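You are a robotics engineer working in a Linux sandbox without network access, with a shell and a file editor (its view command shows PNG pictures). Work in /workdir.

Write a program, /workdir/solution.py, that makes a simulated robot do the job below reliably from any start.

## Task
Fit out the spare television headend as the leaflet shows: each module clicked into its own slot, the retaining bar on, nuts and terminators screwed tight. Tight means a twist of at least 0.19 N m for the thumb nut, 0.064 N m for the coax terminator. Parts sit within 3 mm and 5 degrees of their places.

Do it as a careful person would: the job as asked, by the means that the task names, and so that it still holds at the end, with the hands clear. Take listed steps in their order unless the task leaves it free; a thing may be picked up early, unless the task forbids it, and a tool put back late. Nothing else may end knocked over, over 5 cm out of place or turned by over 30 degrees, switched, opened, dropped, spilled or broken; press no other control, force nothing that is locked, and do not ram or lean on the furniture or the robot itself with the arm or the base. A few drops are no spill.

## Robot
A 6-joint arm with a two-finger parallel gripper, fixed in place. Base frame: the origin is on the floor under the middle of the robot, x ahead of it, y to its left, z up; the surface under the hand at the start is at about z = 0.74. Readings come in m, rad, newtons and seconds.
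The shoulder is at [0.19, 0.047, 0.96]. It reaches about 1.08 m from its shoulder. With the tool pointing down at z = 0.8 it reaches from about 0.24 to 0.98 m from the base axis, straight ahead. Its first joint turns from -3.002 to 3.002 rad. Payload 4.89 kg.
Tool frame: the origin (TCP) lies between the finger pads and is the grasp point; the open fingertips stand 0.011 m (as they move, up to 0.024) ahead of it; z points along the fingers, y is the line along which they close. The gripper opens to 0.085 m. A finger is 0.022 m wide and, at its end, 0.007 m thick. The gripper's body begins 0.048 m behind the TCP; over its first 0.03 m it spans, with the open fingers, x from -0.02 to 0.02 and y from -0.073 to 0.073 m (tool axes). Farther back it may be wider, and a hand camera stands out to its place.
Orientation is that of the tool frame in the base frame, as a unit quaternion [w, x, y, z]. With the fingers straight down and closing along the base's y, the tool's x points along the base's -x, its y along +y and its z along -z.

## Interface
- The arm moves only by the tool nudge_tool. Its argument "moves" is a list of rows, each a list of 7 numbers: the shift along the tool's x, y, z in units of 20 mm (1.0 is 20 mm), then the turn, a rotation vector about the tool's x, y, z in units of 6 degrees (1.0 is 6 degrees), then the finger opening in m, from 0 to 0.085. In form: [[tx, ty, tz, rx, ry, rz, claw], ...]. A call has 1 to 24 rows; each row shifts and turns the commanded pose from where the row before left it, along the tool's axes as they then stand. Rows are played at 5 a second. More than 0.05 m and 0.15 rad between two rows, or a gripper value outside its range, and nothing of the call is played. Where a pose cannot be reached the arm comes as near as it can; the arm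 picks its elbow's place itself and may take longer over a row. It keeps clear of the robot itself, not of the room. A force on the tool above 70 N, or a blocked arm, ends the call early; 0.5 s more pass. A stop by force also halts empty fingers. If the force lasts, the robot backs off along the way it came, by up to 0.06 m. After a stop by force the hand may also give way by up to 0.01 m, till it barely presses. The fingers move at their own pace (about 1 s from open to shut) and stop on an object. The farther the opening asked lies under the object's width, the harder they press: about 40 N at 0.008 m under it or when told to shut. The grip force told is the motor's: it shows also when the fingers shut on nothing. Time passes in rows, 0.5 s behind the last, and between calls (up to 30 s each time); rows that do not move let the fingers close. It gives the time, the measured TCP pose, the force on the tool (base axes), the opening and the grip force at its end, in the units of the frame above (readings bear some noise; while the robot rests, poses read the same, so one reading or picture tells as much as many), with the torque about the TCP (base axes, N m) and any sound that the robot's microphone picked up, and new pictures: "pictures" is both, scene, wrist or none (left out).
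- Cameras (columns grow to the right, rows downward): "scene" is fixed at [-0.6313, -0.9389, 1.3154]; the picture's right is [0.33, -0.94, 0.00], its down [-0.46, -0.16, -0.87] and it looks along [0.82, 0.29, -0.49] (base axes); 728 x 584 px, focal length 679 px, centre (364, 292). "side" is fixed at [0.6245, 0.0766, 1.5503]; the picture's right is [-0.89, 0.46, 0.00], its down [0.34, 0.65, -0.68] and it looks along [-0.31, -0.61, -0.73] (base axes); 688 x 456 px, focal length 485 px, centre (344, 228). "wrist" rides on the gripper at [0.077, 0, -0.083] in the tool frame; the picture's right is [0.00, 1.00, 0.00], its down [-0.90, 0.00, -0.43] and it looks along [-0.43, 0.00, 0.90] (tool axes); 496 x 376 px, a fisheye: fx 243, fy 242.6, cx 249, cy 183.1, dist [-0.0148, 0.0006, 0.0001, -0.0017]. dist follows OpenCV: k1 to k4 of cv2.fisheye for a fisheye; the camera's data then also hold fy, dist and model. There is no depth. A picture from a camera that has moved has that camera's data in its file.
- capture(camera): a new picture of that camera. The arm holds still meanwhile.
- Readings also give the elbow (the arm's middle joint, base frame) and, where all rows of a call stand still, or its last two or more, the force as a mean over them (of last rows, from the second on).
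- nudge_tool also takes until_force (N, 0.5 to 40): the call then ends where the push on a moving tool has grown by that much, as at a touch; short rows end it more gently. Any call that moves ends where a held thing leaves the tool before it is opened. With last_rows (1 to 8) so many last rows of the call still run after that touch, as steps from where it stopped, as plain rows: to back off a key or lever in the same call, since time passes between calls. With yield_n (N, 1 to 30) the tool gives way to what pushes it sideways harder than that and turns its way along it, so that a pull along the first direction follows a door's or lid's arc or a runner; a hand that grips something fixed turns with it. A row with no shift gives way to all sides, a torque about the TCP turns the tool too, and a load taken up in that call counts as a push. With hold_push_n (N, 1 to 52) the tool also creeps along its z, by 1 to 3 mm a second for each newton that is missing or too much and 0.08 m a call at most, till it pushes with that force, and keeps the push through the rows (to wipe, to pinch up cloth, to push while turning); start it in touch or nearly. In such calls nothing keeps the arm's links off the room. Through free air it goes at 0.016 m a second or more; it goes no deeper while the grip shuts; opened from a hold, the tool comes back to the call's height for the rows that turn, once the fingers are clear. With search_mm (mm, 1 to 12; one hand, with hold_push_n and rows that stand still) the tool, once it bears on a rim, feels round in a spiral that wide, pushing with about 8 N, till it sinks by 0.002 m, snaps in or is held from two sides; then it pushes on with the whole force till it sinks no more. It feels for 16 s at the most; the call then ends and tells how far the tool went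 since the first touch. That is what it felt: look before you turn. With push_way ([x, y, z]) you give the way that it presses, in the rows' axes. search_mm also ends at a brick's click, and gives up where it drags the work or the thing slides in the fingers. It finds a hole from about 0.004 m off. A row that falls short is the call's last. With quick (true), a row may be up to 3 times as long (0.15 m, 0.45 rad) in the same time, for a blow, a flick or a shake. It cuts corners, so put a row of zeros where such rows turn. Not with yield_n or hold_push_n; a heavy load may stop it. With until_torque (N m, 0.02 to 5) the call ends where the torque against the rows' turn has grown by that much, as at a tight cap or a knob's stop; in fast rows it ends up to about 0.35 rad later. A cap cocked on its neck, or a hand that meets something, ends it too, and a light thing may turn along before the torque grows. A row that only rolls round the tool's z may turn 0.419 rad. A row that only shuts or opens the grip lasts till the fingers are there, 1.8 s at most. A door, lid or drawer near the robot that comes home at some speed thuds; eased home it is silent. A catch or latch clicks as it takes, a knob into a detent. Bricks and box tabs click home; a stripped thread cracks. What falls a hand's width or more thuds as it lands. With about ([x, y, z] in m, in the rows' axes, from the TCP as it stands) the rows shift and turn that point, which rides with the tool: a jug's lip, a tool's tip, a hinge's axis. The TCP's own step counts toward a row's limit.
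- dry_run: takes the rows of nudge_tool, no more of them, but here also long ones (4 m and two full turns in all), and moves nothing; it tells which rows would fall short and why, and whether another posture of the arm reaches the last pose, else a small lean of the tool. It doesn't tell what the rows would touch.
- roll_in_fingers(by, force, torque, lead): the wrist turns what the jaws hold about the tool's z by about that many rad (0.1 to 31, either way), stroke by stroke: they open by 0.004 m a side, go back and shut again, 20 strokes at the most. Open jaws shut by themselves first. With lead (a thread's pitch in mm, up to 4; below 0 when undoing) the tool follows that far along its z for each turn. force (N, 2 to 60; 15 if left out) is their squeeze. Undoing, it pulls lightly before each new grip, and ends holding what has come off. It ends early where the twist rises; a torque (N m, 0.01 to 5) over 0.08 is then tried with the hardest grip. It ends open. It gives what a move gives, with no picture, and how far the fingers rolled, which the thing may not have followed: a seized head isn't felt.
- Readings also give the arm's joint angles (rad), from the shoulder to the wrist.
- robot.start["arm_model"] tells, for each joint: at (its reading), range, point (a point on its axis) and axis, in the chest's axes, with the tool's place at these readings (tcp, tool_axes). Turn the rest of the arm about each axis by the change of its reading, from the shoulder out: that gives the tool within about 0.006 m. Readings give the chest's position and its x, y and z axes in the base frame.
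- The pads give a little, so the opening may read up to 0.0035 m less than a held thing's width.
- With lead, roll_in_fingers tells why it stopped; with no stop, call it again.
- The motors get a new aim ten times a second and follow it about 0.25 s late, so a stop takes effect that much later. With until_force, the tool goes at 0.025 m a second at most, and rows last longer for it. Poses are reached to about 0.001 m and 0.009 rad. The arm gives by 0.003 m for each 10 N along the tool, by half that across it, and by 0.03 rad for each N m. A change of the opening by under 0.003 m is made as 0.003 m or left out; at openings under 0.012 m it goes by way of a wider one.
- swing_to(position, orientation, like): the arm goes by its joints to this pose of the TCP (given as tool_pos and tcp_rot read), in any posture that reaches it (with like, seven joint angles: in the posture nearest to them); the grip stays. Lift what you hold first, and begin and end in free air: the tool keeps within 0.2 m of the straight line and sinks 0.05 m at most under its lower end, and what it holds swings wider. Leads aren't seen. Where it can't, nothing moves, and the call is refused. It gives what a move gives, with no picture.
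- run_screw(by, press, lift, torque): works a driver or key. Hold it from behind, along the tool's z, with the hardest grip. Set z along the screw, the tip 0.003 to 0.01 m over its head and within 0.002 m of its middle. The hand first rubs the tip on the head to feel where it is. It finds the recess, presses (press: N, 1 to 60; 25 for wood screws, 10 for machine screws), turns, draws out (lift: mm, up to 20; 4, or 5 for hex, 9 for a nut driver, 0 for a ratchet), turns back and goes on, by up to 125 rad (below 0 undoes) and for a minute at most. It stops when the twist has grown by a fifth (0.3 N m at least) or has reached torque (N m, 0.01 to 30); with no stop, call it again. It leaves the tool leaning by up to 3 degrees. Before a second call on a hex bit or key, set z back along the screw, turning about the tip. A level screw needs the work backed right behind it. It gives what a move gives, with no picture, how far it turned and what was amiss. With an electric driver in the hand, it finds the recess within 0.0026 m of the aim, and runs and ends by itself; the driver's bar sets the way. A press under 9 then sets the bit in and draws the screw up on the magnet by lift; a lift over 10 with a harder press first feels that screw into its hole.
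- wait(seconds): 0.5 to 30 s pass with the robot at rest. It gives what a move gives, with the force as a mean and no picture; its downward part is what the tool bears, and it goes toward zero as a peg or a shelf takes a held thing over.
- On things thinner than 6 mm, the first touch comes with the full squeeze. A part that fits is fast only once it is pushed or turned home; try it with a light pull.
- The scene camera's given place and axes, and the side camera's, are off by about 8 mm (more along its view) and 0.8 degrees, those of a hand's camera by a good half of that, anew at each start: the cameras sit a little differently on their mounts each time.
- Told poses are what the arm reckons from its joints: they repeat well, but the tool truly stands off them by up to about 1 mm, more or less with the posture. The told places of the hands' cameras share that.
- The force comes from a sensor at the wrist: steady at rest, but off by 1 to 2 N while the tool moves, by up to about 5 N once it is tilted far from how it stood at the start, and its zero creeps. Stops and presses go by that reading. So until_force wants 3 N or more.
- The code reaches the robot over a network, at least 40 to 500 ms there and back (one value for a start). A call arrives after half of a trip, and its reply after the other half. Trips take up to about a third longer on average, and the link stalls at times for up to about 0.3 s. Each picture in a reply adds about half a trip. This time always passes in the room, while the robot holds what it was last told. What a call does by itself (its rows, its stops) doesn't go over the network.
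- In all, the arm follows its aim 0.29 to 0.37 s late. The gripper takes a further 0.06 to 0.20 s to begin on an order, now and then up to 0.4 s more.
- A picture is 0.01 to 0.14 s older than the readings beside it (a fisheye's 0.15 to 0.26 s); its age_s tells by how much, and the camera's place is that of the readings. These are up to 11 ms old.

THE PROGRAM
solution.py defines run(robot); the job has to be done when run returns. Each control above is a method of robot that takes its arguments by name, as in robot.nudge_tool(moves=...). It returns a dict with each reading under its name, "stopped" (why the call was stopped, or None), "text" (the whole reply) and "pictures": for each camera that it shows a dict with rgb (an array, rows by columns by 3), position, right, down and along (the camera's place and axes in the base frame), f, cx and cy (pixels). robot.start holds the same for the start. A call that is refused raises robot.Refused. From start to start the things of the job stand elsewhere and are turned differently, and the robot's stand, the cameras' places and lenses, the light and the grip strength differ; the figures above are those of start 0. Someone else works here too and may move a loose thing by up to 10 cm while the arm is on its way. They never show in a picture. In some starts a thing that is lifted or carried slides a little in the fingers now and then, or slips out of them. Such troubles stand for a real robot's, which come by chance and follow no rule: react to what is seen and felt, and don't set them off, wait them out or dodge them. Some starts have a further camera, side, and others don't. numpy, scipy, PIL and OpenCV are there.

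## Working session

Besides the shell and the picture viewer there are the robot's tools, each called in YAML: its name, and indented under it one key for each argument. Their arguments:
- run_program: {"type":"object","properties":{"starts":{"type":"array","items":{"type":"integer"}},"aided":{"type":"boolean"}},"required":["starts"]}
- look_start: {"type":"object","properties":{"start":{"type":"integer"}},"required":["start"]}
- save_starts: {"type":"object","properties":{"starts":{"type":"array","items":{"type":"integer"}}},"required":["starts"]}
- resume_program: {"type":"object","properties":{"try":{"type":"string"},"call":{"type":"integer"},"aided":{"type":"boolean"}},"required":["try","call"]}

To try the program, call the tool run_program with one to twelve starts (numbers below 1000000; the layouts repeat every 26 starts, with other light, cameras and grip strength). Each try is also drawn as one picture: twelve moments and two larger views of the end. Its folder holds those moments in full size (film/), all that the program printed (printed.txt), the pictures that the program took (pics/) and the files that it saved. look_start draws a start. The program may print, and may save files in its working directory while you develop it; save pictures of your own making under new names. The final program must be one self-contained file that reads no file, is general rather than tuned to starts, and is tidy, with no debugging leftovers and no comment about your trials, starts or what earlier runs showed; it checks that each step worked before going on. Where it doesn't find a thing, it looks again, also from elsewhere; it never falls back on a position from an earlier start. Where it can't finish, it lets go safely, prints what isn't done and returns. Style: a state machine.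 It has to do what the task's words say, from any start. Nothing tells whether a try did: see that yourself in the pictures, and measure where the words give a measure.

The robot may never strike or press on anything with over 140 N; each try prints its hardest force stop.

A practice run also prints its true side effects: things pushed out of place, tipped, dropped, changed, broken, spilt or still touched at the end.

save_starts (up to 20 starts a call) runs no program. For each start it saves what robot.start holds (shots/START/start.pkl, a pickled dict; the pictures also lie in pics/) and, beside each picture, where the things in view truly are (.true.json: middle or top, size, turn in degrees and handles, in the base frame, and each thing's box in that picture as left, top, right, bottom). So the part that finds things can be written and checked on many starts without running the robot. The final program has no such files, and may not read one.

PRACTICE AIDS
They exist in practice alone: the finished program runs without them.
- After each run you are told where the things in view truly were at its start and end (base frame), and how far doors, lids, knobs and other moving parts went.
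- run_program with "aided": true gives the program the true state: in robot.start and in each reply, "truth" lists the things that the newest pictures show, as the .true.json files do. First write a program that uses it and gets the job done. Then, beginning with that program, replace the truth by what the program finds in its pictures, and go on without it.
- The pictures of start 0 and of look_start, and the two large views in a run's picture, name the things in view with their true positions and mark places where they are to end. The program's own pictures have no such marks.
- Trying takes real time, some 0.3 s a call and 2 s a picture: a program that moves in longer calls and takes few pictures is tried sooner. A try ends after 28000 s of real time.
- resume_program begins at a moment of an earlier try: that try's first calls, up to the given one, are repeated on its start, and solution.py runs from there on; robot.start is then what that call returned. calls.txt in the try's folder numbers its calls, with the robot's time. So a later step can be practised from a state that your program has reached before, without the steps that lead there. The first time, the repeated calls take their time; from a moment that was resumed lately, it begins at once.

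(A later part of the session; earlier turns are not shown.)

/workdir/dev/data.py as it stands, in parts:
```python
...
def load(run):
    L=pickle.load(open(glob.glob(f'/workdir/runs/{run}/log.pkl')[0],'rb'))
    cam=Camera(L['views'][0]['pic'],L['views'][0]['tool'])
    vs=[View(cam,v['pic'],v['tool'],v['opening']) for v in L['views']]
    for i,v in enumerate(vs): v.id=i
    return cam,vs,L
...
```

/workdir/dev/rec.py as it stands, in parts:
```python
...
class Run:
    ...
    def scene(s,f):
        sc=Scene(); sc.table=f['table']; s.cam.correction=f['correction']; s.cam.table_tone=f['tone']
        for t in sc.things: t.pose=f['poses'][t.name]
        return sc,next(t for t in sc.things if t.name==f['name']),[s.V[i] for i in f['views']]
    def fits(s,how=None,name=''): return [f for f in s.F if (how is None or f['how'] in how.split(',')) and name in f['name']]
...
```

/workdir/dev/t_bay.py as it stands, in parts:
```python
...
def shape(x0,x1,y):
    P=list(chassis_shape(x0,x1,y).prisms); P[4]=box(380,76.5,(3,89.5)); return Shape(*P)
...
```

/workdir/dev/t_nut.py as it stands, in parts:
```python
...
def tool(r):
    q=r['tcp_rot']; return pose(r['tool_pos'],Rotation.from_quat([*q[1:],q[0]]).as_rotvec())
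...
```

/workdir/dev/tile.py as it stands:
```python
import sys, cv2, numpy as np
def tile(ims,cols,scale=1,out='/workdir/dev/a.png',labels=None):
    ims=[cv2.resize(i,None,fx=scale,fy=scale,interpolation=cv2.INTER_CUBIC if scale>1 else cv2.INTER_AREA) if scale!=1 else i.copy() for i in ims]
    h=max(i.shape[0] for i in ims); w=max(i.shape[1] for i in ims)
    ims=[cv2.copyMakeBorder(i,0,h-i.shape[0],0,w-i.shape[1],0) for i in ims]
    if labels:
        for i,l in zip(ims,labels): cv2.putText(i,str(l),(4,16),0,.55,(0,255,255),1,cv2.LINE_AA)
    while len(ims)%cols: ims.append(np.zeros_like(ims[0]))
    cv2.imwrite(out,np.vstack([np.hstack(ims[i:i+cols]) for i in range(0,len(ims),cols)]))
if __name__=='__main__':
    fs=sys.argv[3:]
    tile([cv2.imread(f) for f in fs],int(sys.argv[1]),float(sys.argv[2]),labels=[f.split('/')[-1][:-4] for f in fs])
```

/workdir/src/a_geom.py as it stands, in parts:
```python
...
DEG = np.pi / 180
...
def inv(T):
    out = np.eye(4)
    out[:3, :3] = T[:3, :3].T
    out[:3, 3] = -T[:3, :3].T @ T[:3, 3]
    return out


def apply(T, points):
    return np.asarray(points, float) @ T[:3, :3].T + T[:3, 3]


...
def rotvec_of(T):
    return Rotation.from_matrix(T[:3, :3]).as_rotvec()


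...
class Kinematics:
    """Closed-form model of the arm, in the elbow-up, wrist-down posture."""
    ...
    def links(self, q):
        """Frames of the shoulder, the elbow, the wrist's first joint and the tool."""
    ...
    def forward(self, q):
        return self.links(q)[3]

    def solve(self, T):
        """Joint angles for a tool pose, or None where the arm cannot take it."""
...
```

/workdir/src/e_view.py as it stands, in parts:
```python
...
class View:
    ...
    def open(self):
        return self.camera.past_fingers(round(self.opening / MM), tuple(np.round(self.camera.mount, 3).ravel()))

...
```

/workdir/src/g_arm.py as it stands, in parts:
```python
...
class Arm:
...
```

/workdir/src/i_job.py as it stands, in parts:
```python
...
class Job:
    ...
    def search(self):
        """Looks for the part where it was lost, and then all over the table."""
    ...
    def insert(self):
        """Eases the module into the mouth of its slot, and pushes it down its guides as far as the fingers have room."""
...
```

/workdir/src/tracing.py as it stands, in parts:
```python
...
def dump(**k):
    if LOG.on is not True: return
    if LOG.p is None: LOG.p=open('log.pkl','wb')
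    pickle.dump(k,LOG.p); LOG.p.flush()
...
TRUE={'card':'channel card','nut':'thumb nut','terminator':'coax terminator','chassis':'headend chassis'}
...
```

View /workdir/dev/a.png

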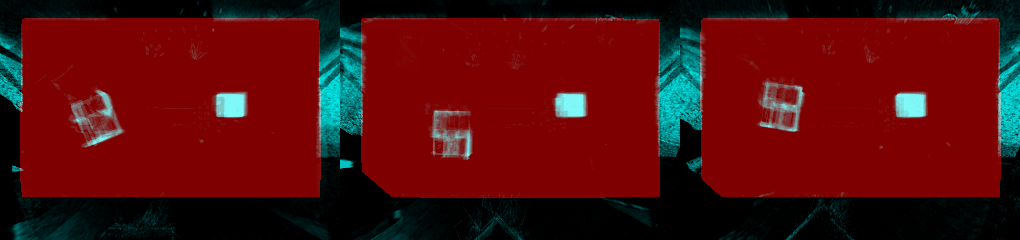

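```bash
cd /workdir; grep -h 'out of reach' runs/015_start{26,27,28,32,33}/notes.txt | sed 's/F\[.*out of reach, approached as far as the arm can//' | cut -c1-190; cd dev; OMP_NUM_THREADS=1 python - <<'E'
from rec import *
import re
st=pickle.load(open(glob.glob('/workdir/shots/0/start.pkl')[0],'rb')); kin=Kinematics(st)
print(kin.base,kin.upper,kin.fore,kin.offset,kin.wrist,kin.hand,kin.limits)
for s in (26,27,28,32,33):
    run=f'015_start{s}'; R=Run(run)
    for l in open(f'/workdir/runs/{run}/notes.txt'):
        if 'out of reach' in l:
            c=int(l.split()[0][1:]); vs=[v for v in R.V.values() if abs(v.call-c)<=1]
            for v in vs[:1]:
                q=kin.solve(v.tool); print(s,c,v.call,v.tool[:3,3].round(3),v.tool[:3,2].round(2),q if q is None else (q.round(2),[L[:3,3].round(2) for L in kin.links(q)[1:3]]))
E
```

```text
   c320 t988.0 n15 p[23.2,-679.2,835.2] d[21.1,-1.0,9.2] r[18,23,36] ': "row 11 (row 11: the arm would meet the robot's body; short by 0.007 m and 0.017 rad)"}
   c412 t1627.5 n21 p[-79.1,-718.2,1094.5] d[-4.3,-15.3,302.3] r[-1,2,1] ': "row 7 (row 7: the arm would meet the robot's body; short by 0.014 m and 0.0 rad)"}
   c413 t1629.0 n23 p[-78.9,-718.2,1093.4] d[-3.2,-11.8,240.5] r[1,0,1] ': "row 2 (row 2: the arm would meet the robot's body; short by 0.004 m and 0.0 rad)"}
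   c414 t1630.0 n22 p[-79.0,-718.2,1093.4] d[-4.3,-15.5,319.2] r[2,0,1] ': "row 1 (row 1: the arm would meet the robot's body; short by 0.004 m and 0.0 rad)"}
   c355 t1507.4 n11 p[-42.5,-640.4,825.2] d[30.7,-0.7,6.7] r[-96,330,393] ': "row 3 (row 3: the arm would meet the robot's body; short by 0.005 m and 0.087 rad)"}
   c357 t1511.3 n3 p[-42.8,-640.4,826.3] d[15.1,-0.4,-15.5] r[-48,165,197] ': "row 1 (row 1: the arm would meet the robot's body; short by 0.005 m and 0.0 rad)"}
   c358 t1513.6 n3 p[-42.8,-640.4,826.2] d[15.1,-0.4,-35.6] r[-48,165,197] ': "row 1 (row 1: the arm would meet the robot's body; short by 0.007 m and 0.0 rad)"}
   c359 t1515.5 n3 p[-42.8,-640.4,826.2] d[15.1,-0.4,-55.6] r[-48,165,197] ': "row 1 (row 1: the arm would meet the robot's body; short by 0.007 m and 0.0 rad)"}
   c360 t1517.3 n3 p[-42.8,-640.4,826.2] d[15.1,-0.4,-75.6] r[-48,165,197] ': "row 1 (row 1: the arm would meet the robot's body; short by 0.007 m and 0.0 rad)"}
   c361 t1519.3 n3 p[-42.8,-640.4,826.2] d[15.1,-0.4,-95.6] r[-48,165,197] ': "row 1 (row 1: the arm would meet the robot's body; short by 0.007 m and 0.0 rad)"}
   c362 t1521.3 n3 p[-42.8,-640.4,826.2] d[15.1,-0.4,-115.6] r[-48,165,197] ': "row 1 (row 1: the arm would meet the robot's body; short by 0.007 m and 0.0 rad)"}
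   c363 t1523.3 n3 p[-42.8,-640.4,826.2] d[15.1,-0.4,-135.6] r[-48,165,197] ': "row 1 (row 1: the arm would meet the robot's body; short by 0.007 m and 0.0 rad)"}
   c364 t1525.3 n3 p[-42.8,-640.4,826.2] d[15.1,-0.4,-155.6] r[-48,165,197] ': "row 1 (row 1: the arm would meet the robot's body; short by 0.007 m and 0.0 rad)"}
   c365 t1526.7 n3 p[-42.8,-640.4,826.2] d[15.1,-0.4,-175.6] r[-48,165,197] ': "row 1 (row 1: the arm would meet the robot's body; short by 0.007 m and 0.0 rad)"}
   c366 t1528.0 n3 p[-42.8,-640.4,826.2] d[15.1,-0.4,-195.6] r[-48,165,197] ': "row 1 (row 1: the arm would meet the robot's body; short by 0.007 m and 0.0 rad)"}
   c131 t488.9 n12 p[-29.6,-788.3,1042.0] d[22.6,-21.8,-0.8] r[-22,27,8] ': "row 8 (row 8: the arm would meet the robot's body; short by 0.016 m and 0.017 rad)"}
   c376 t1527.0 n9 p[19.3,-583.7,820.0] d[7.7,-13.9,0.6] r[-35,101,13] ': "row 5 (row 5: the arm would meet the robot's body; short by 0.009 m and 0.07 rad)"}
   c419 t1849.1 n18 p[106.4,-648.2,843.1] d[-2.3,-20.5,32.2] r[250,-108,-210] ': "row 7 (row 7: the arm would meet the robot's body; short by 0.006 m and 0.07 rad)"}
   c425 t1865.2 n3 p[106.1,-647.9,843.3] d[-1.5,-10.0,-3.7] r[124,-53,-107] ': "row 1 (row 1: the arm would meet the robot's body; short by 0.007 m and 0.0 rad)"}
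   c426 t1867.8 n3 p[106.1,-647.9,843.3] d[-1.5,-10.0,-23.7] r[124,-53,-107] ': "row 1 (row 1: the arm would meet the robot's body; short by 0.007 m and 0.0 rad)"}
   c427 t1870.6 n3 p[106.1,-647.9,843.3] d[-1.5,-10.0,-43.7] r[124,-53,-107] ': "row 1 (row 1: the arm would meet the robot's body; short by 0.007 m and 0.0 rad)"}
   c428 t1873.1 n3 p[106.1,-647.9,843.3] d[-1.5,-10.0,-63.7] r[124,-53,-107] ': "row 1 (row 1: the arm would meet the robot's body; short by 0.007 m and 0.0 rad)"}
   c429 t1875.9 n3 p[106.1,-647.9,843.3] d[-1.5,-10.0,-83.7] r[124,-53,-107] ': "row 1 (row 1: the arm would meet the robot's body; short by 0.007 m and 0.0 rad)"}
   c430 t1878.6 n3 p[106.1,-647.9,843.3] d[-1.5,-10.0,-103.7] r[124,-53,-107] ': "row 1 (row 1: the arm would meet the robot's body; short by 0.007 m and 0.0 rad)"}
   c431 t1880.4 n3 p[106.1,-647.9,843.3] d[-1.5,-10.0,-123.7] r[124,-53,-107] ': "row 1 (row 1: the arm would meet the robot's body; short by 0.007 m and 0.0 rad)"}
   c432 t1882.2 n3 p[106.1,-647.9,843.3] d[-1.5,-10.0,-143.7] r[124,-53,-107] ': "row 1 (row 1: the arm would meet the robot's body; short by 0.007 m and 0.0 rad)"}
   c422 t1963.8 n10 p[64.2,-610.9,820.6] d[17.4,-9.2,0.7] r[72,69,6] ': "row 6 (row 6: the arm would meet the robot's body; short by 0.012 m and 0.052 rad)"}
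[0.06 0.   0.96] 0.4249706401256557 0.391975981297638 0.13403476 0.1000372 0.24200694 [[-2.967  2.967]
 [-1.658  1.955]
 [ 0.035  2.862]
 [-1.152  4.765]
 [-2.967  2.967]
 [-3.054  3.054]]
26 320 319 [ 0.361 -0.565  0.997] [-0.04  0.   -1.  ] (array([-1.28,  0.38,  1.49,  1.86,  1.61,  1.87]), [array([ 0.11, -0.15,  1.35]), array([ 0.21, -0.51,  1.24])])
26 412 412 [-0.079 -0.718  1.094] [-0.35 -0.61 -0.7 ] (array([-1.9 ,  0.31,  1.7 ,  2.8 ,  1.71,  0.14]), [array([ 0.02, -0.12,  1.36]), array([-0.1 , -0.46,  1.19])])
26 413 412 [-0.079 -0.718  1.094] [-0.35 -0.61 -0.7 ] (array([-1.9 ,  0.31,  1.7 ,  2.8 ,  1.71,  0.14]), [array([ 0.02, -0.12,  1.36]), array([-0.1 , -0.46,  1.19])])
27 355 356 [-0.042 -0.64   0.825] [ 0.1   0.02 -0.99] (array([-1.97,  0.59,  1.65,  2.18,  1.49,  0.76]), [array([-0.03, -0.22,  1.31]), array([-0.15, -0.5 ,  1.07])])
27 357 356 [-0.042 -0.64   0.825] [ 0.1   0.02 -0.99] (array([-1.97,  0.59,  1.65,  2.18,  1.49,  0.76]), [array([-0.03, -0.22,  1.31]), array([-0.15, -0.5 ,  1.07])])
28 131 130 [ 0.196 -0.916  1.034] [ 0.27 -0.41 -0.87] (array([-1.65,  0.88,  0.76,  2.05,  1.27,  2.03]), [array([ 0.03, -0.33,  1.23]), array([ 0.  , -0.72,  1.2 ])])
32 376 376 [ 0.019 -0.584  0.82 ] [ 0.29  0.19 -0.94] (array([-1.96,  0.55,  1.7 ,  1.96,  1.37,  0.63]), [array([-0.02, -0.21,  1.32]), array([-0.14, -0.49,  1.08])])
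32 419 419 [ 0.106 -0.648  0.843] [ 0.48 -0.42 -0.77] (array([-1.94,  0.53,  2.  ,  2.81,  0.92, -0.76]), [array([-0.02, -0.2 ,  1.33]), array([-0.1 , -0.41,  1.  ])])
33 422 422 [ 0.064 -0.611  0.821] [ 0.31 -0.14 -0.94] (array([-1.93,  0.49,  1.91,  2.42,  1.22,  1.74]), [array([-0.01, -0.19,  1.33]), array([-0.1 , -0.44,  1.05])])
```

View /workdir/runs/015_start27/film.png

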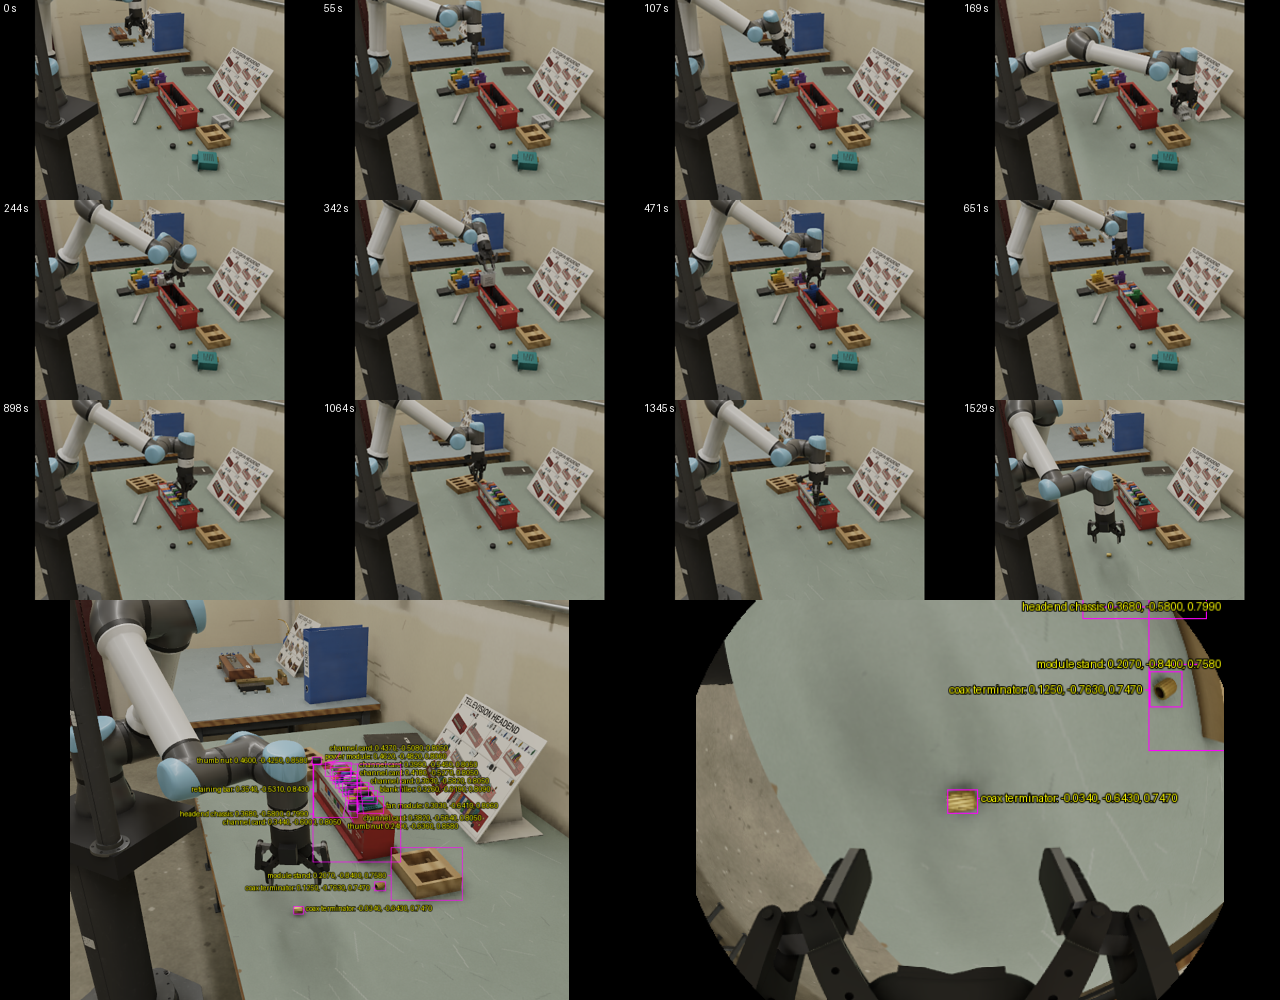

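```bash
cd /workdir; cp solution.py dev/sol_015.py; cat > solution.py <<'E'
import sys,re,pickle
sys.path.insert(0,'/workdir/src')
from i_job import *
def run(robot):
    arm=Arm(robot); kin=arm.kin; out=[]
    def rows(poses):
        r=[];a=arm.aim
        for P in poses:
            s=inv(a)@P; a=P
            r.append([*(s[:3,3]/0.02).tolist(),*(rotvec_of(s)/(6*DEG)).tolist(),0.085])
        return r
    first=True
    for sign in (-1,1):
      for q1 in (-0.3,0,0.2,0.35,0.5,0.65,0.8,1.0,1.2):
        for q2 in (0.5,1.0,1.5,2.0,2.4):
            q=np.array([0,q1,q2,q1+q2,np.pi/2,0.0])
            if not 0.7<kin.forward(q)[2,3]<1.35: continue
            lo,step=1.2,0.07
            for it in range(2):
                q0s=sign*(lo+step*np.arange(19))
                way=[arm.q+(np.r_[q0s[0]*0.8,q[1:]]-arm.q)*s for s in (0.25,0.5,0.75,1)]
                P=[kin.forward(w) for w in way]+[kin.forward(np.r_[a,q[1:]]) for a in q0s]
                try: r=robot.dry_run(moves=rows(P))
                except robot.Refused as e: r={'text':'REFUSED '+str(e)}
                if first: print(r); first=False
                m=re.search(r'row (\d+)',r['text'])
                if not m: lim=None; break
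                k=int(m.group(1))-5; lim=lo+step*k
                if k<1: break
                lo,step=lo+step*(k-1),0.005
            out.append((sign,q1,q2,lim,r['text']))
    pickle.dump(out,open('probe.pkl','wb'))
E
```

```text
(no output)
```

run_program:
  starts: [27,29]

```text
start 27: the program ran to its end; ended at 22 s after 110 calls; force stops 0; side effects: none; picture: runs/016_start27/film.png
truly, at the start (base frame, m): retaining bar middle [0.299, -0.402, 0.747], turned 19.0 degrees; power module middle [0.337, -0.849, 0.763], turned 51.0 degrees; fan module middle [0.026, -0.868, 0.758], turned -68.0 degrees; channel card middle [0.606, -0.336, 0.799], turned -130.0 degrees; channel card middle [0.493, -0.3, 0.799], turned -130.0 degrees; channel card middle [0.636, -0.301, 0.799], turned -130.0 degrees; channel card middle [0.582, -0.195, 0.799], turned -130.0 degrees; channel card middle [0.577, -0.371, 0.799], turned -130.0 degrees; channel card middle [0.552, -0.23, 0.799], turned -130.0 degrees; blank filler middle [0.438, -0.206, 0.752], turned 139.0 degrees; thumb nut middle [0.065, -0.706, 0.748], turned -140.0 degrees; thumb nut middle [0.43, -0.703, 0.748], turned 132.0 degrees; coax terminator middle [0.125, -0.763, 0.747], turned -34.0 degrees; coax terminator middle [0.176, -0.58, 0.747], turned -21.0 degrees; card stand middle [0.581, -0.284, 0.758], turned -130.0 degrees
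truly, at the end (base frame, m): retaining bar middle [0.299, -0.402, 0.747], turned 19.0 degrees; power module middle [0.337, -0.849, 0.763], turned 51.0 degrees; fan module middle [0.026, -0.868, 0.758], turned -68.0 degrees; channel card middle [0.606, -0.336, 0.799], turned -130.0 degrees; channel card middle [0.493, -0.3, 0.799], turned -130.0 degrees; channel card middle [0.636, -0.301, 0.799], turned -130.0 degrees; channel card middle [0.582, -0.195, 0.799], turned -130.0 degrees; channel card middle [0.577, -0.371, 0.799], turned -130.0 degrees; channel card middle [0.552, -0.23, 0.799], turned -130.0 degrees; blank filler middle [0.438, -0.206, 0.752], turned 139.0 degrees; thumb nut middle [0.065, -0.706, 0.748], turned -140.0 degrees; thumb nut middle [0.43, -0.703, 0.748], turned 132.0 degrees; coax terminator middle [0.125, -0.763, 0.747], turned -34.0 degrees; coax terminator middle [0.176, -0.58, 0.747], turned -21.0 degrees; card stand middle [0.581, -0.284, 0.758], turned -130.0 degrees
{'stopped': None, 'text': "would fall short: row 8, 9, 10, 11, 12, 13, 14, 15, 16, 17, 18, 19, 20, 21, 22, 23 (row 8: the arm would meet the robot's body; short by 0.011 m and 0.035 rad; no clear posture reaches the last pose from here; it does with the tool turned by [-0.052, -0.524, 0.0] rad about the base axes)", 'would fall short': "row 8, 9, 10, 11, 12, 13, 14, 15, 16, 17, 18, 19, 20, 21, 22, 23 (row 8: the arm would meet the robot's body; short by 0.011 m and 0.035 rad; no clear posture reaches the last pose from here; it does with the tool turned by [-0.052, -0.524, 0.0] rad about the base axes)", 'pictures': {}}

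start 29: the program ran to its end; ended at 16 s after 110 calls; force stops 0; side effects: none; picture: runs/016_start29/film.png
truly, at the start (base frame, m): retaining bar middle [0.541, 0.534, 0.747], turned 154.0 degrees; power module middle [0.691, 0.008, 0.763], turned -179.0 degrees; fan module middle [0.555, 0.136, 0.758], turned -57.0 degrees; channel card middle [0.303, 0.777, 0.799], turned -30.0 degrees; channel card middle [0.288, 0.659, 0.799], turned -30.0 degrees; channel card middle [0.263, 0.8, 0.799], turned -30.0 degrees; channel card middle [0.169, 0.727, 0.799], turned -30.0 degrees; channel card middle [0.343, 0.754, 0.799], turned -30.0 degrees; channel card middle [0.209, 0.704, 0.799], turned -30.0 degrees; blank filler middle [0.198, 0.501, 0.752], turned 134.0 degrees; thumb nut middle [0.377, 0.372, 0.748], turned 160.0 degrees; thumb nut middle [0.615, 0.207, 0.748], turned 158.0 degrees; coax terminator middle [0.742, 0.384, 0.747], turned 134.0 degrees; coax terminator middle [0.472, 0.193, 0.747], turned -64.0 degrees; headend chassis middle [0.438, 0.438, 0.799], turned -45.0 degrees; module stand middle [0.698, 0.278, 0.758], turned -45.0 degrees
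truly, at the end (base frame, m): retaining bar middle [0.541, 0.534, 0.747], turned 154.0 degrees; power module middle [0.691, 0.008, 0.763], turned -179.0 degrees; fan module middle [0.555, 0.136, 0.758], turned -57.0 degrees; channel card middle [0.303, 0.777, 0.799], turned -30.0 degrees; channel card middle [0.288, 0.659, 0.799], turned -30.0 degrees; channel card middle [0.263, 0.8, 0.799], turned -30.0 degrees; channel card middle [0.169, 0.727, 0.799], turned -30.0 degrees; channel card middle [0.343, 0.754, 0.799], turned -30.0 degrees; channel card middle [0.209, 0.704, 0.799], turned -30.0 degrees; blank filler middle [0.198, 0.501, 0.752], turned 134.0 degrees; thumb nut middle [0.377, 0.372, 0.748], turned 160.0 degrees; thumb nut middle [0.615, 0.207, 0.748], turned 158.0 degrees; coax terminator middle [0.742, 0.384, 0.747], turned 134.0 degrees; coax terminator middle [0.472, 0.193, 0.747], turned -64.0 degrees; headend chassis middle [0.438, 0.438, 0.799], turned -45.0 degrees; module stand middle [0.698, 0.278, 0.758], turned -45.0 degrees
{'stopped': None, 'text': "would fall short: row 8, 9, 10, 11, 12, 13, 14, 15, 16, 17, 18, 19, 20, 21, 22, 23 (row 8: the arm would meet the robot's body; short by 0.007 m and 0.017 rad; no clear posture reaches the last pose from here; it does with the tool turned by [-0.052, -0.524, 0.0] rad about the base axes)", 'would fall short': "row 8, 9, 10, 11, 12, 13, 14, 15, 16, 17, 18, 19, 20, 21, 22, 23 (row 8: the arm would meet the robot's body; short by 0.007 m and 0.017 rad; no clear posture reaches the last pose from here; it does with the tool turned by [-0.052, -0.524, 0.0] rad about the base axes)", 'pictures': {}}
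```

```bash
cd /workdir; cp dev/sol_015.py solution.py; python - <<'E'
import pickle,re
A=pickle.load(open('runs/016_start27/probe.pkl','rb'));B=pickle.load(open('runs/016_start29/probe.pkl','rb'))
for a,b in zip(A,B):
    m=re.search(r'\(row \d+: ([^;]*)',a[4])
    print(a[0],a[1],a[2],a[3] and round(a[3],3),b[3] and round(b[3],3),m and m.group(1)[14:])
E
```

```text
-1 -0.3 1.5 1.395 1.4 meet the robot's body
-1 -0.3 2.0 1.86 1.86 meet the robot's body
-1 -0.3 2.4 1.895 1.9 meet the robot's body
-1 0 1.5 2.01 2.01 meet the robot's body
-1 0 2.0 2.01 2.01 meet the robot's body
-1 0 2.4 1.87 1.87 meet the robot's body
-1 0.2 1.0 1.995 2.015 meet the robot's body
-1 0.2 1.5 2.005 2.005 meet the robot's body
-1 0.2 2.0 2.005 2.005 meet the robot's body
-1 0.2 2.4 1.92 1.915 meet the robot's body
-1 0.35 1.0 1.9 1.905 meet the robot's body
-1 0.35 1.5 1.9 1.9 meet the robot's body
-1 0.35 2.0 1.905 1.905 meet the robot's body
-1 0.35 2.4 1.94 1.94 meet the robot's body
-1 0.5 0.5 1.945 1.945 meet the robot's body
-1 0.5 1.0 1.95 1.95 meet the robot's body
-1 0.5 1.5 1.945 1.945 meet the robot's body
-1 0.5 2.0 1.935 1.935 meet the robot's body
-1 0.5 2.4 1.91 1.91 meet the robot's body
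-1 0.65 0.5 2.0 2.0 meet the robot's body
-1 0.65 1.0 2.0 1.995 meet the robot's body
-1 0.65 1.5 2.0 2.0 meet the robot's body
-1 0.65 2.0 2.01 2.01 meet the robot's body
-1 0.8 0.5 2.125 2.12 meet the robot's body
-1 0.8 1.0 2.125 2.12 meet the robot's body
-1 0.8 1.5 2.14 2.14 meet the robot's body
-1 1.0 0.5 None None None
-1 1.0 1.0 None None None
-1 1.2 0.5 None None None
1 -0.3 1.5 1.13 1.13 meet the robot's body
1 -0.3 2.0 1.13 1.13 meet the robot's body
1 -0.3 2.4 1.13 1.13 meet the robot's body
1 0 1.5 2.01 2.015 meet the robot's body
1 0 2.0 2.01 2.01 meet the robot's body
1 0 2.4 2.015 2.01 meet the robot's body
1 0.2 1.0 2.19 2.19 meet the robot's body
1 0.2 1.5 2.19 2.19 meet the robot's body
1 0.2 2.0 2.19 2.19 meet the robot's body
1 0.2 2.4 2.19 2.19 meet the robot's body
1 0.35 1.0 2.2 2.2 meet the robot's body
1 0.35 1.5 2.2 2.2 meet the robot's body
1 0.35 2.0 2.2 2.2 meet the robot's body
1 0.35 2.4 2.2 2.205 meet the robot's body
1 0.5 0.5 2.19 2.19 meet the robot's body
1 0.5 1.0 2.19 2.19 meet the robot's body
1 0.5 1.5 2.19 2.19 meet the robot's body
1 0.5 2.0 2.19 2.19 meet the robot's body
1 0.5 2.4 2.19 2.195 meet the robot's body
1 0.65 0.5 2.18 2.18 meet the robot's body
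1 0.65 1.0 2.18 2.18 meet the robot's body
1 0.65 1.5 2.18 2.18 meet the robot's body
1 0.65 2.0 2.18 2.185 meet the robot's body
1 0.8 0.5 2.175 2.175 meet the robot's body
1 0.8 1.0 2.175 2.175 meet the robot's body
1 0.8 1.5 2.17 2.175 meet the robot's body
1 1.0 0.5 2.16 2.16 meet the robot's body
1 1.0 1.0 2.16 2.16 meet the robot's body
1 1.2 0.5 2.15 2.155 meet the robot's body
```

```bash
cd /workdir; cat > solution.py <<'E'
import sys,re,pickle
sys.path.insert(0,'/workdir/src')
from i_job import *
def run(robot):
    arm=Arm(robot); kin=arm.kin; out=[]
    def rows(poses):
        r=[];a=arm.aim
        for P in poses:
            s=inv(a)@P; a=P
            r.append([*(s[:3,3]/0.02).tolist(),*(rotvec_of(s)/(6*DEG)).tolist(),0.085])
        return r
    for q0 in np.arange(-1.8,1.9,0.3):
        for q2 in (1.4,1.9,2.3,2.6):
            q=np.array([q0,0.15,q2,0.15+q2,np.pi/2,0.0])
            way=[arm.q+(q-arm.q)*s for s in (0.25,0.5,0.75,1)]
            q1s=0.15-0.05*np.arange(19)
            P=[kin.forward(w) for w in way]+[kin.forward(np.r_[q0,a,q2,a+q2,q[4:]]) for a in q1s]
            try: r=robot.dry_run(moves=rows(P))
            except robot.Refused as e: r={'text':'REFUSED '+str(e)}
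            m=re.search(r'row (\d+)',r['text']); k=int(m.group(1))-5 if m else None
            out.append((q0,q2,None if k is None else round(0.15-0.05*k,2),None if k is None or k<0 else P[k+4][:3,3].round(2),r['text']))
    pickle.dump(out,open('probe.pkl','wb'))
E
```

```text
(no output)
```

run_program:
  starts: [27]
  aided: true

```text
start 27: the program ran to its end; ended at 10 s after 52 calls; force stops 0; side effects: none; picture: runs/017_start27/film.png
truly, at the start (base frame, m): retaining bar middle [0.299, -0.402, 0.747], turned 19.0 degrees; power module middle [0.337, -0.849, 0.763], turned 51.0 degrees; fan module middle [0.026, -0.868, 0.758], turned -68.0 degrees; channel card middle [0.606, -0.336, 0.799], turned -130.0 degrees; channel card middle [0.493, -0.3, 0.799], turned -130.0 degrees; channel card middle [0.636, -0.301, 0.799], turned -130.0 degrees; channel card middle [0.582, -0.195, 0.799], turned -130.0 degrees; channel card middle [0.577, -0.371, 0.799], turned -130.0 degrees; channel card middle [0.552, -0.23, 0.799], turned -130.0 degrees; blank filler middle [0.438, -0.206, 0.752], turned 139.0 degrees; thumb nut middle [0.065, -0.706, 0.748], turned -140.0 degrees; thumb nut middle [0.43, -0.703, 0.748], turned 132.0 degrees; coax terminator middle [0.125, -0.763, 0.747], turned -34.0 degrees; coax terminator middle [0.176, -0.58, 0.747], turned -21.0 degrees; card stand middle [0.581, -0.284, 0.758], turned -130.0 degrees
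truly, at the end (base frame, m): retaining bar middle [0.299, -0.402, 0.747], turned 19.0 degrees; power module middle [0.337, -0.849, 0.763], turned 51.0 degrees; fan module middle [0.026, -0.868, 0.758], turned -68.0 degrees; channel card middle [0.606, -0.336, 0.799], turned -130.0 degrees; channel card middle [0.493, -0.3, 0.799], turned -130.0 degrees; channel card middle [0.636, -0.301, 0.799], turned -130.0 degrees; channel card middle [0.582, -0.195, 0.799], turned -130.0 degrees; channel card middle [0.577, -0.371, 0.799], turned -130.0 degrees; channel card middle [0.552, -0.23, 0.799], turned -130.0 degrees; blank filler middle [0.438, -0.206, 0.752], turned 139.0 degrees; thumb nut middle [0.065, -0.706, 0.748], turned -140.0 degrees; thumb nut middle [0.43, -0.703, 0.748], turned 132.0 degrees; coax terminator middle [0.125, -0.763, 0.747], turned -34.0 degrees; coax terminator middle [0.176, -0.58, 0.747], turned -21.0 degrees; card stand middle [0.581, -0.284, 0.758], turned -130.0 degrees
```

```bash
cd /workdir; cp dev/sol_015.py solution.py; python - <<'E'
import pickle,re,itertools
A=pickle.load(open('runs/017_start27/probe.pkl','rb'))
for q0,g in itertools.groupby(A,lambda a:a[0]):
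    print(round(q0,1),*[f"| {a[2]} {a[3]} {(re.search(r'.row [0-9]+: ([^;]*)',a[4]) or [0,''])[1][-9:]}" for a in g])
E
```

```text
-1.8 | -0.1 [ 0.09 -0.45  1.25] ot's body | None None  | None None  | None None 
-1.5 | -0.25 [ 0.22 -0.34  1.29] ot's body | None None  | None None  | None None 
-1.2 | None None  | None None  | None None  | None None 
-0.9 | None None  | None None  | None None  | None None 
-0.6 | None None  | None None  | None None  | None None 
-0.3 | None None  | None None  | None None  | None None 
0.0 | None None  | None None  | None None  | None None 
0.3 | None None  | None None  | None None  | None None 
0.6 | -0.4 [0.2  0.26 1.32] ot's body | -0.4 [0.25 0.29 1.14] ot's body | -0.4 [0.24 0.28 0.98] ot's body | -0.45 [0.19 0.25 0.89] ot's body
0.9 | -0.3 [0.16 0.34 1.3 ] ot's body | -0.3 [0.18 0.37 1.11] ot's body | -0.3 [0.16 0.34 0.96] ot's body | -0.35 [0.12 0.29 0.87] ot's body
1.2 | -0.3 [0.05 0.35 1.3 ] ot's body | -0.3 [0.07 0.39 1.11] ot's body | -0.3 [0.05 0.36 0.96] ot's body | -0.35 [0.03 0.29 0.87] ot's body
1.5 | -0.2 [-0.05  0.39  1.28] ot's body | -0.2 [-0.05  0.41  1.08] ot's body | -0.2 [-0.05  0.36  0.94] ot's body | -0.25 [-0.05  0.28  0.85] ot's body
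1.8 | -0.1 [-0.17  0.39  1.25] ot's body | -0.1 [-0.17  0.4   1.05] ot's body | -0.1 [-0.16  0.33  0.91] ot's body | -0.1 [-0.14  0.25  0.83] ot's body
```

```bash
cd /workdir/dev; cat > held.py <<'E'
# lists how far each held part truly stood from where it was expected (tool frame)
from rec import *
from tracing import TRUE
def true_of(v,name,c):
    n=TRUE.get(name.split()[-1],name); ts=[t for t in v.truth if t['name']==n]
    return min(ts,key=lambda t:np.linalg.norm(np.array(t['centre'])-c)) if ts else None
if __name__=='__main__':
  for run in sys.argv[1:]:
    R=Run(run); F=R.fits('held')
    for i in range(0,len(F),2):
        f=F[i]; sc,t,vs=R.scene(f); v=vs[0]
        c=apply(f['expected'],t.shape.centre); tr=true_of(v,t.name,c)
        if tr is None: continue
        e=v.tool[:3,:3].T@(np.array(tr['centre'])-c)*1e3
        ea=v.tool[:3,:3].T@(np.array(tr['centre'])-apply(f['pose'],t.shape.centre))*1e3
        tilt=np.arccos(np.clip(f['expected'][2,2],-1,1))/DEG
        if max(np.linalg.norm(e),np.linalg.norm(ea))>3.2: print(run[-2:],i,t.name,f"v{v.id} exp{e.round(1)} near{ea.round(1)} tilt {tilt:.0f}/{tr.get('tilt',0)} m {f['merit']:.2f} {F[i+1]['merit']:.2f}")
E
OMP_NUM_THREADS=1 python held.py 015_start{26,27,28,29,30,31,32,33,34,35}
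```

```text
26 28 retaining bar v86 exp[-0.4 -0.   3.8] near[-1.  -0.3  1.9] tilt 0/2 m 0.93 0.92
27 2 power module v29 exp[-34.9  -0.8  14.5] near[-35.5  -0.8  13.8] tilt 0/48 m 0.32 0.30
28 12 purple card v58 exp[26.8  0.6 -7.9] near[27.4  0.6 -8.5] tilt 0/41 m 0.42 0.36
28 14 purple card v59 exp[27.5  1.1 -9.4] near[ 27.8   1.  -10.4] tilt 0/41 m 0.46 0.42
28 16 purple card v60 exp[ 28.2   0.1 -10.7] near[ 28.3  -0.1 -11.4] tilt 0/41 m 0.47 0.45
28 18 purple card v61 exp[ 27.6   0.4 -10.4] near[ 28.    0.3 -10.5] tilt 0/41 m 0.47 0.38
28 20 purple card v62 exp[ 28.4   0.  -11.1] near[ 28.5  -0.1 -11.1] tilt 0/41 m 0.49 0.78
28 30 retaining bar v82 exp[2.  0.2 4.1] near[ 1.6 -0.3  3.6] tilt 0/2 m 0.99 0.75
29 14 blank filler v56 exp[ 0.6 -0.3  3.1] near[ 1.4 -0.2  2.4] tilt 0/1 m 0.74 0.77
29 22 retaining bar v71 exp[ 7.5 -1.1  1.7] near[ 8.7 -0.4  2.5] tilt 0/0 m 0.91 0.79
29 24 retaining bar v75 exp[ 5.  -0.3  3.7] near[5.5 0.1 3.3] tilt 0/1 m 0.90 0.95
29 26 retaining bar v79 exp[ 1.8 -0.5  2.9] near[ 1.3 -0.   2.6] tilt 0/4 m 0.95 0.87
29 28 retaining bar v83 exp[ 1.6 -1.3  5.1] near[ 1.7 -0.9  3.6] tilt 0/4 m 0.95 0.95
29 32 left thumb nut v93 exp[-1.9  0.5  1.4] near[-3.1  0.1  1.2] tilt 0/0 m 0.72 0.69
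30 0 power module v27 exp[ 0.9 -1.3  5.3] near[ 1.9 -0.7  1.2] tilt 0/4 m 0.43 0.61
30 8 white card v41 exp[-1.2  0.9  3.3] near[-2.3  0.1  2.9] tilt 0/0 m 0.61 0.49
30 10 green card v45 exp[-0.9  0.7  4. ] near[-0.3 -0.1  1.2] tilt 0/0 m 0.70 0.73
30 14 yellow card v53 exp[18.   1.  -5.5] near[21.3  1.  -6.8] tilt 0/30 m 0.56 0.28
30 16 yellow card v54 exp[21.5  0.4 -6.7] near[22.1  0.4 -8.2] tilt 0/30 m 0.56 0.54
30 18 yellow card v55 exp[22.5  0.7 -8.2] near[23.   0.7 -8.5] tilt 0/31 m 0.57 0.53
30 20 yellow card v56 exp[23.3  0.9 -8.5] near[23.3  0.9 -8.8] tilt 1/31 m 0.56 0.56
30 22 yellow card v57 exp[23.4  0.3 -9.1] near[23.5  0.2 -9.1] tilt 0/31 m 0.56 0.43
30 24 yellow card v58 exp[22.9  0.8 -9. ] near[23.   0.7 -9. ] tilt 0/31 m 0.56 0.55
31 12 yellow card v49 exp[16.2  0.6 -3.2] near[17.9  0.5 -2.6] tilt 0/26 m 0.46 0.42
31 14 yellow card v50 exp[18.4  1.2 -3.1] near[18.3  1.2 -3.3] tilt 0/26 m 0.44 0.43
31 16 yellow card v51 exp[17.9  0.7 -3. ] near[18.1  0.7 -3.1] tilt 0/26 m 0.48 0.48
31 18 yellow card v52 exp[19.2  0.5 -3.5] near[19.   0.5 -3.4] tilt 0/26 m 0.46 0.42
31 20 yellow card v53 exp[18.3  0.2 -2.8] near[18.3  0.1 -2.8] tilt 0/26 m 0.48 0.66
31 22 yellow card v55 exp[-3.5  0.2  1.2] near[-0.7  0.  -2.2] tilt 0/9 m 0.42 0.68
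32 14 yellow card v53 exp[16.9  1.4 -1.3] near[18.1  1.3 -1.4] tilt 0/28 m 0.45 0.43
32 16 yellow card v54 exp[18.7  0.9 -1.3] near[18.7  0.9 -1.4] tilt 0/28 m 0.45 0.38
32 18 yellow card v55 exp[18.6  1.3 -2.2] near[18.4  1.2 -2.2] tilt 0/28 m 0.44 0.73
32 24 fan module v68 exp[-1.7  0.4  8.2] near[-0.5 -0.6  3.8] tilt 89/91 m 0.54 0.61
32 26 fan module v73 exp[-1.1 -1.4  4. ] near[ 0.7 -2.   0.9] tilt 0/4 m 0.47 0.71
32 28 retaining bar v77 exp[3.6 0.9 4.7] near[1.1 1.4 3.2] tilt 0/1 m 0.95 0.91
33 2 power module v32 exp[3.2 0.  1.9] near[ 1.8 -0.7  0.3] tilt 0/5 m 0.90 0.93
34 20 retaining bar v68 exp[ 1.5 -0.1  3.3] near[ 0.8 -0.5  2.4] tilt 0/1 m 0.96 0.92
34 22 retaining bar v72 exp[2.2 0.3 4.6] near[1.4 0.3 2.9] tilt 0/1 m 0.98 0.93
34 24 retaining bar v76 exp[ 2.4 -0.1  5.4] near[ 1.7 -0.5  3. ] tilt 0/1 m 0.98 0.97
34 26 retaining bar v80 exp[ 2.1 -0.3  4.6] near[ 1.7 -0.5  2.6] tilt 0/0 m 0.98 0.93
34 28 retaining bar v84 exp[ 2.1 -0.3  4.1] near[ 1.3 -0.9  2.2] tilt 0/0 m 0.98 0.90
34 30 retaining bar v85 exp[ 2.  -0.1  4.5] near[ 0.4 -0.5  1.9] tilt 1/4 m 0.99 0.95
34 32 retaining bar v89 exp[2.  0.6 3.6] near[ 1.7 -0.2  2.5] tilt 0/0 m 0.97 0.92
34 34 retaining bar v93 exp[ 2.2 -0.1  5. ] near[ 1.7 -0.4  3.2] tilt 0/0 m 0.99 0.92
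34 36 retaining bar v97 exp[ 2.2 -0.   4.6] near[ 1.5 -0.4  2.3] tilt 0/0 m 0.98 0.94
34 38 retaining bar v101 exp[ 1.9 -0.1  4.8] near[ 1.2 -0.5  3.1] tilt 0/0 m 0.99 0.91
34 40 retaining bar v105 exp[ 1.8 -0.2  5.2] near[ 1.8 -0.3  3.3] tilt 0/0 m 0.98 0.93
34 42 retaining bar v109 exp[ 2.9 -0.3  6. ] near[ 1.8 -0.6  3.1] tilt 0/0 m 0.99 0.96
35 16 blank filler v59 exp[ 0.1 -0.5  3.2] near[ 2.4 -0.2 -2.4] tilt 0/5 m 0.52 0.51
35 18 blank filler v61 exp[ 2.4  0.4 -2.5] near[ 2.8  0.4 -2.4] tilt 0/4 m 0.54 0.51
35 20 blank filler v63 exp[ 2.5  0.1 -3. ] near[ 3.2  0.1 -4. ] tilt 0/4 m 0.52 0.52
35 22 blank filler v65 exp[ 6.8  0.6 -0.3] near[5.7 0.4 1.1] tilt 0/5 m 0.25 0.52
35 24 blank filler v66 exp[ 3.4  0.4 -2.4] near[ 3.1  0.3 -3.8] tilt 89/85 m 0.58 0.87
35 34 retaining bar v86 exp[0.9 0.6 3. ] near[1.2 0.4 1.4] tilt 0/0 m 0.98 0.95
35 36 retaining bar v90 exp[1.5 0.4 3.1] near[ 1.9 -0.   1.9] tilt 0/1 m 0.99 1.00
35 38 retaining bar v94 exp[1.3 0.2 3.7] near[ 1.7 -0.1  1.9] tilt 0/1 m 0.99 0.95
35 40 retaining bar v98 exp[1.7 0.3 3.7] near[2.2 0.1 1.9] tilt 0/1 m 0.98 0.98
35 42 retaining bar v102 exp[ 1.9 -0.1  3.7] near[ 2.4 -0.3  2.3] tilt 0/1 m 0.97 0.94
```

```bash
cd /workdir; cat > dev/b.sh <<'E'
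#!/bin/bash
# b.sh run from-pattern lines : brief notes
grep -v '^   view' /workdir/runs/$1/notes.txt | grep -Ev "^   c[0-9]+ .* o[0-9.]+ *$" | sed -n "/$2/,\$p" | grep -Ev "^> (plan|approach|grasp|lift|carry|choose|back_off|plan_again|tick_off) " | sed "s/ cpu.*//; s/stopped in row [0-9]*: \(.\{22\}\)[^{]*/STOP \1/; s/ w[0-9]*\$//; s/ t[0-9.]* n[0-9]* / /; s/ r\[[-0-9,]*\]//; s/'until_force': /uf/; s/{'roll'.*)}/ROLL/; s/the force on the tool //" | head -${3:-50} | cut -c1-${W:-170}
E
chmod +x dev/b.sh; dev/b.sh 015_start34 '^> inspect retaining' 60
```

```text
> inspect retaining bar t690
  follow retaining bar 0.88 at[42,-263,6] tilt1 moved 1.7 TRUE[0.2,-1.4,-0.1]
  level retaining bar 1.00 at[42,-263,7] tilt0 moved 0.0 TRUE[0.5,-1.6,-0.8]
  plan cost 0.67 stops 0 grasp 10 w15 lift 0.025
  confirm retaining bar 0.96 at[42,-263,7] tilt0 moved 0.6 TRUE[0.2,-1.5,-1.1]
  level retaining bar 1.00 at[42,-263,7] tilt0 moved 0.0 TRUE[0.4,-1.5,-0.8]
   c223 p[395.1,255.9,768.1] d[-0.5,0.3,-0.4] F[0.2,-0.8,1.3] o0.034 {uf6}  
   c225 p[394.9,255.5,793.2] d[-0.7,-0.1,-0.3] F[0.5,0.1,-1.9] o0.0152 {uf15}  
  held retaining bar 0.98 at[-26,-44,139] tilt1 slid[-0.4,0.4,-0.3][-0.1,-0.5,0.3] TRUE[-0.0,-1.7,-1.5]
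  held retaining bar 0.88 at[-31,-44,140] tilt2 slid[-5.6,0.4,-0.1][-0.1,-1.6,0.2] TRUE[-0.0,-7.3,-2.3]
  sight chassis 1.00 at[0,0,59] tilt0 moved 0.4 TRUE[0.4,-1.0,-1.0]
> lay_bar retaining bar t721
   c228 p[626.3,321.4,876.3] d[0.3,-0.0,-0.6] F[0.9,-0.6,-0.5] o0.0148 {uf4}  
   c229 p[625.7,321.7,863.9] d[-0.3,0.3,4.7] F[0.2,-0.9,1.3] o0.0148 {uf4} STOP 
> inspect retaining bar t733
  follow retaining bar 0.87 at[-26,-44,105] tilt1 moved 4.0 TRUE[0.9,-1.5,-2.5]
  polish retaining bar 1.00 at[-27,-44,105] tilt1 moved 0.0 TRUE[0.9,-1.6,-3.0]
  plan cost 0.41 stops 0 grasp 10 w15 lift 0.025
  confirm retaining bar 0.86 at[-26,-44,105] tilt1 moved 0.7 TRUE[0.8,-1.4,-3.0]
  polish retaining bar 1.00 at[-26,-44,105] tilt1 moved 0.0 TRUE[0.9,-1.5,-3.2]
   c238 p[625.1,322.5,867.6] d[-0.1,-0.2,0.0] F[-0.2,-0.2,1.6] o0.0344 {uf6}  
   c240 p[625.2,322.3,892.4] d[0.0,-0.4,-0.2] F[1.0,-0.2,-1.3] o0.0148 {uf15}  
  held retaining bar 0.96 at[-25,-44,138] tilt1 slid[1.1,0.4,2.0][-0.1,-1.1,-0.0] TRUE[0.5,-0.8,-2.4]
  held retaining bar 0.92 at[-32,-44,137] tilt1 slid[-5.8,0.4,2.8][-0.1,-1.2,-0.0] TRUE[0.5,-7.7,-1.7]
  sight chassis 1.00 at[0,0,59] tilt0 moved 0.5 TRUE[0.3,-1.1,-1.0]
> lay_bar retaining bar t758
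   c243 p[625.8,322.4,879.7] d[-0.2,-0.2,0.0] F[-0.1,-1.1,-0.6] o0.0148 {uf4}  
   c244 p[626.4,321.8,867.9] d[0.4,-0.8,6.0] F[0.7,-0.3,0.8] o0.0148 {uf4} STOP 
> inspect retaining bar t769
  follow retaining bar 0.91 at[-26,-43,106] tilt1 moved 5.7 TRUE[0.9,-2.2,-3.7]
  polish retaining bar 1.00 at[-26,-43,106] tilt1 moved 0.0 TRUE[0.9,-2.4,-4.1]
  plan cost 0.42 stops 0 grasp 10 w15 lift 0.025
  confirm retaining bar 0.89 at[-26,-43,106] tilt1 moved 1.0 TRUE[1.0,-2.2,-4.1]
  polish retaining bar 1.00 at[-26,-43,107] tilt1 moved 0.0 TRUE[1.0,-2.1,-4.3]
   c253 p[626.1,322.4,868.4] d[0.2,-0.0,-0.4] F[0.5,-0.4,1.3] o0.034 {uf6}  
   c255 p[626.1,322.4,894.1] d[0.2,-0.0,0.3] F[0.2,0.0,-0.6] o0.0152 {uf15}  
  held retaining bar 0.98 at[-24,-44,137] tilt1 slid[1.2,0.3,3.1][-0.0,-1.4,0.3] TRUE[-0.2,-1.5,-2.8]
  held retaining bar 0.93 at[-36,-44,138] tilt2 slid[-10.0,0.3,3.5][-0.1,-2.6,0.3] TRUE[-0.2,-13.0,-3.4]
  sight chassis 1.00 at[0,0,59] tilt0 moved 0.6 TRUE[0.3,-1.0,-1.0]
> lay_bar retaining bar t794
   c258 p[626.3,321.5,890.2] d[0.3,0.1,9.8] F[0.1,-0.1,0.3] o0.0148 {uf4} STOP 
   c259 p[625.1,321.5,867.7] d[-1.2,0.0,-22.5] F[0.5,0.2,5.8] o0.0152 {'hold_push_n': 8, 'search_mm': 4}  {'went': [-0.001, -0.0004, -0.0008]}
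   c260 p[625.0,321.5,867.7] d[-0.1,0.0,5.8] F[3.5,2.5,0.0] o0.0152 {uf4} STOP 
> inspect retaining bar t824
  follow retaining bar 0.91 at[-25,-44,106] tilt1 moved 5.9 TRUE[-0.1,-2.2,-3.7]
  polish retaining bar 1.00 at[-25,-44,107] tilt1 moved 0.0 TRUE[-0.1,-2.4,-4.3]
  plan cost 0.39 stops 0 grasp 10 w15 lift 0.025
  confirm retaining bar 0.85 at[-25,-44,107] tilt1 moved 0.8 TRUE[-0.1,-2.6,-4.3]
  polish retaining bar 1.00 at[-25,-44,107] tilt1 moved 0.0 TRUE[-0.0,-2.4,-4.9]
   c269 p[624.4,321.3,868.9] d[-0.2,-0.2,0.0] F[0.2,-0.3,2.2] o0.034 {uf6}  
   c271 p[624.5,321.3,894.6] d[-0.1,-0.2,0.7] F[1.1,-0.7,-1.1] o0.0148 {uf15}  
  held retaining bar 0.98 at[-25,-45,136] tilt1 slid[0.9,0.4,3.1][-0.1,-0.7,-0.0] TRUE[0.5,-1.7,-3.0]
  held retaining bar 0.97 at[-19,-45,135] tilt0 slid[6.8,0.4,4.3][-0.1,-0.4,-0.0] TRUE[0.5,4.3,-1.6]
  sight chassis 1.00 at[0,0,59] tilt0 moved 0.5 TRUE[0.4,-1.2,-1.0]
> lay_bar retaining bar t850
   c274 p[626.3,323.7,891.2] d[0.4,-0.4,10.3] F[1.1,-0.6,-0.8] o0.0148 {uf4} STOP 
   c275 p[626.4,320.9,867.9] d[0.1,-2.8,-23.3] F[0.8,-0.7,6.0] o0.0152 {'hold_push_n': 8, 'search_mm': 4}  {'went': [0.0, -0.0022, -0.001]}
   c276 p[626.4,320.9,868.0] d[0.0,0.0,6.3] F[0.7,4.4,2.1] o0.0152 {uf4} STOP 
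> inspect retaining bar t879
  follow retaining bar 0.87 at[-25,-44,106] tilt1 moved 8.1 TRUE[0.3,-2.3,-3.5]
```

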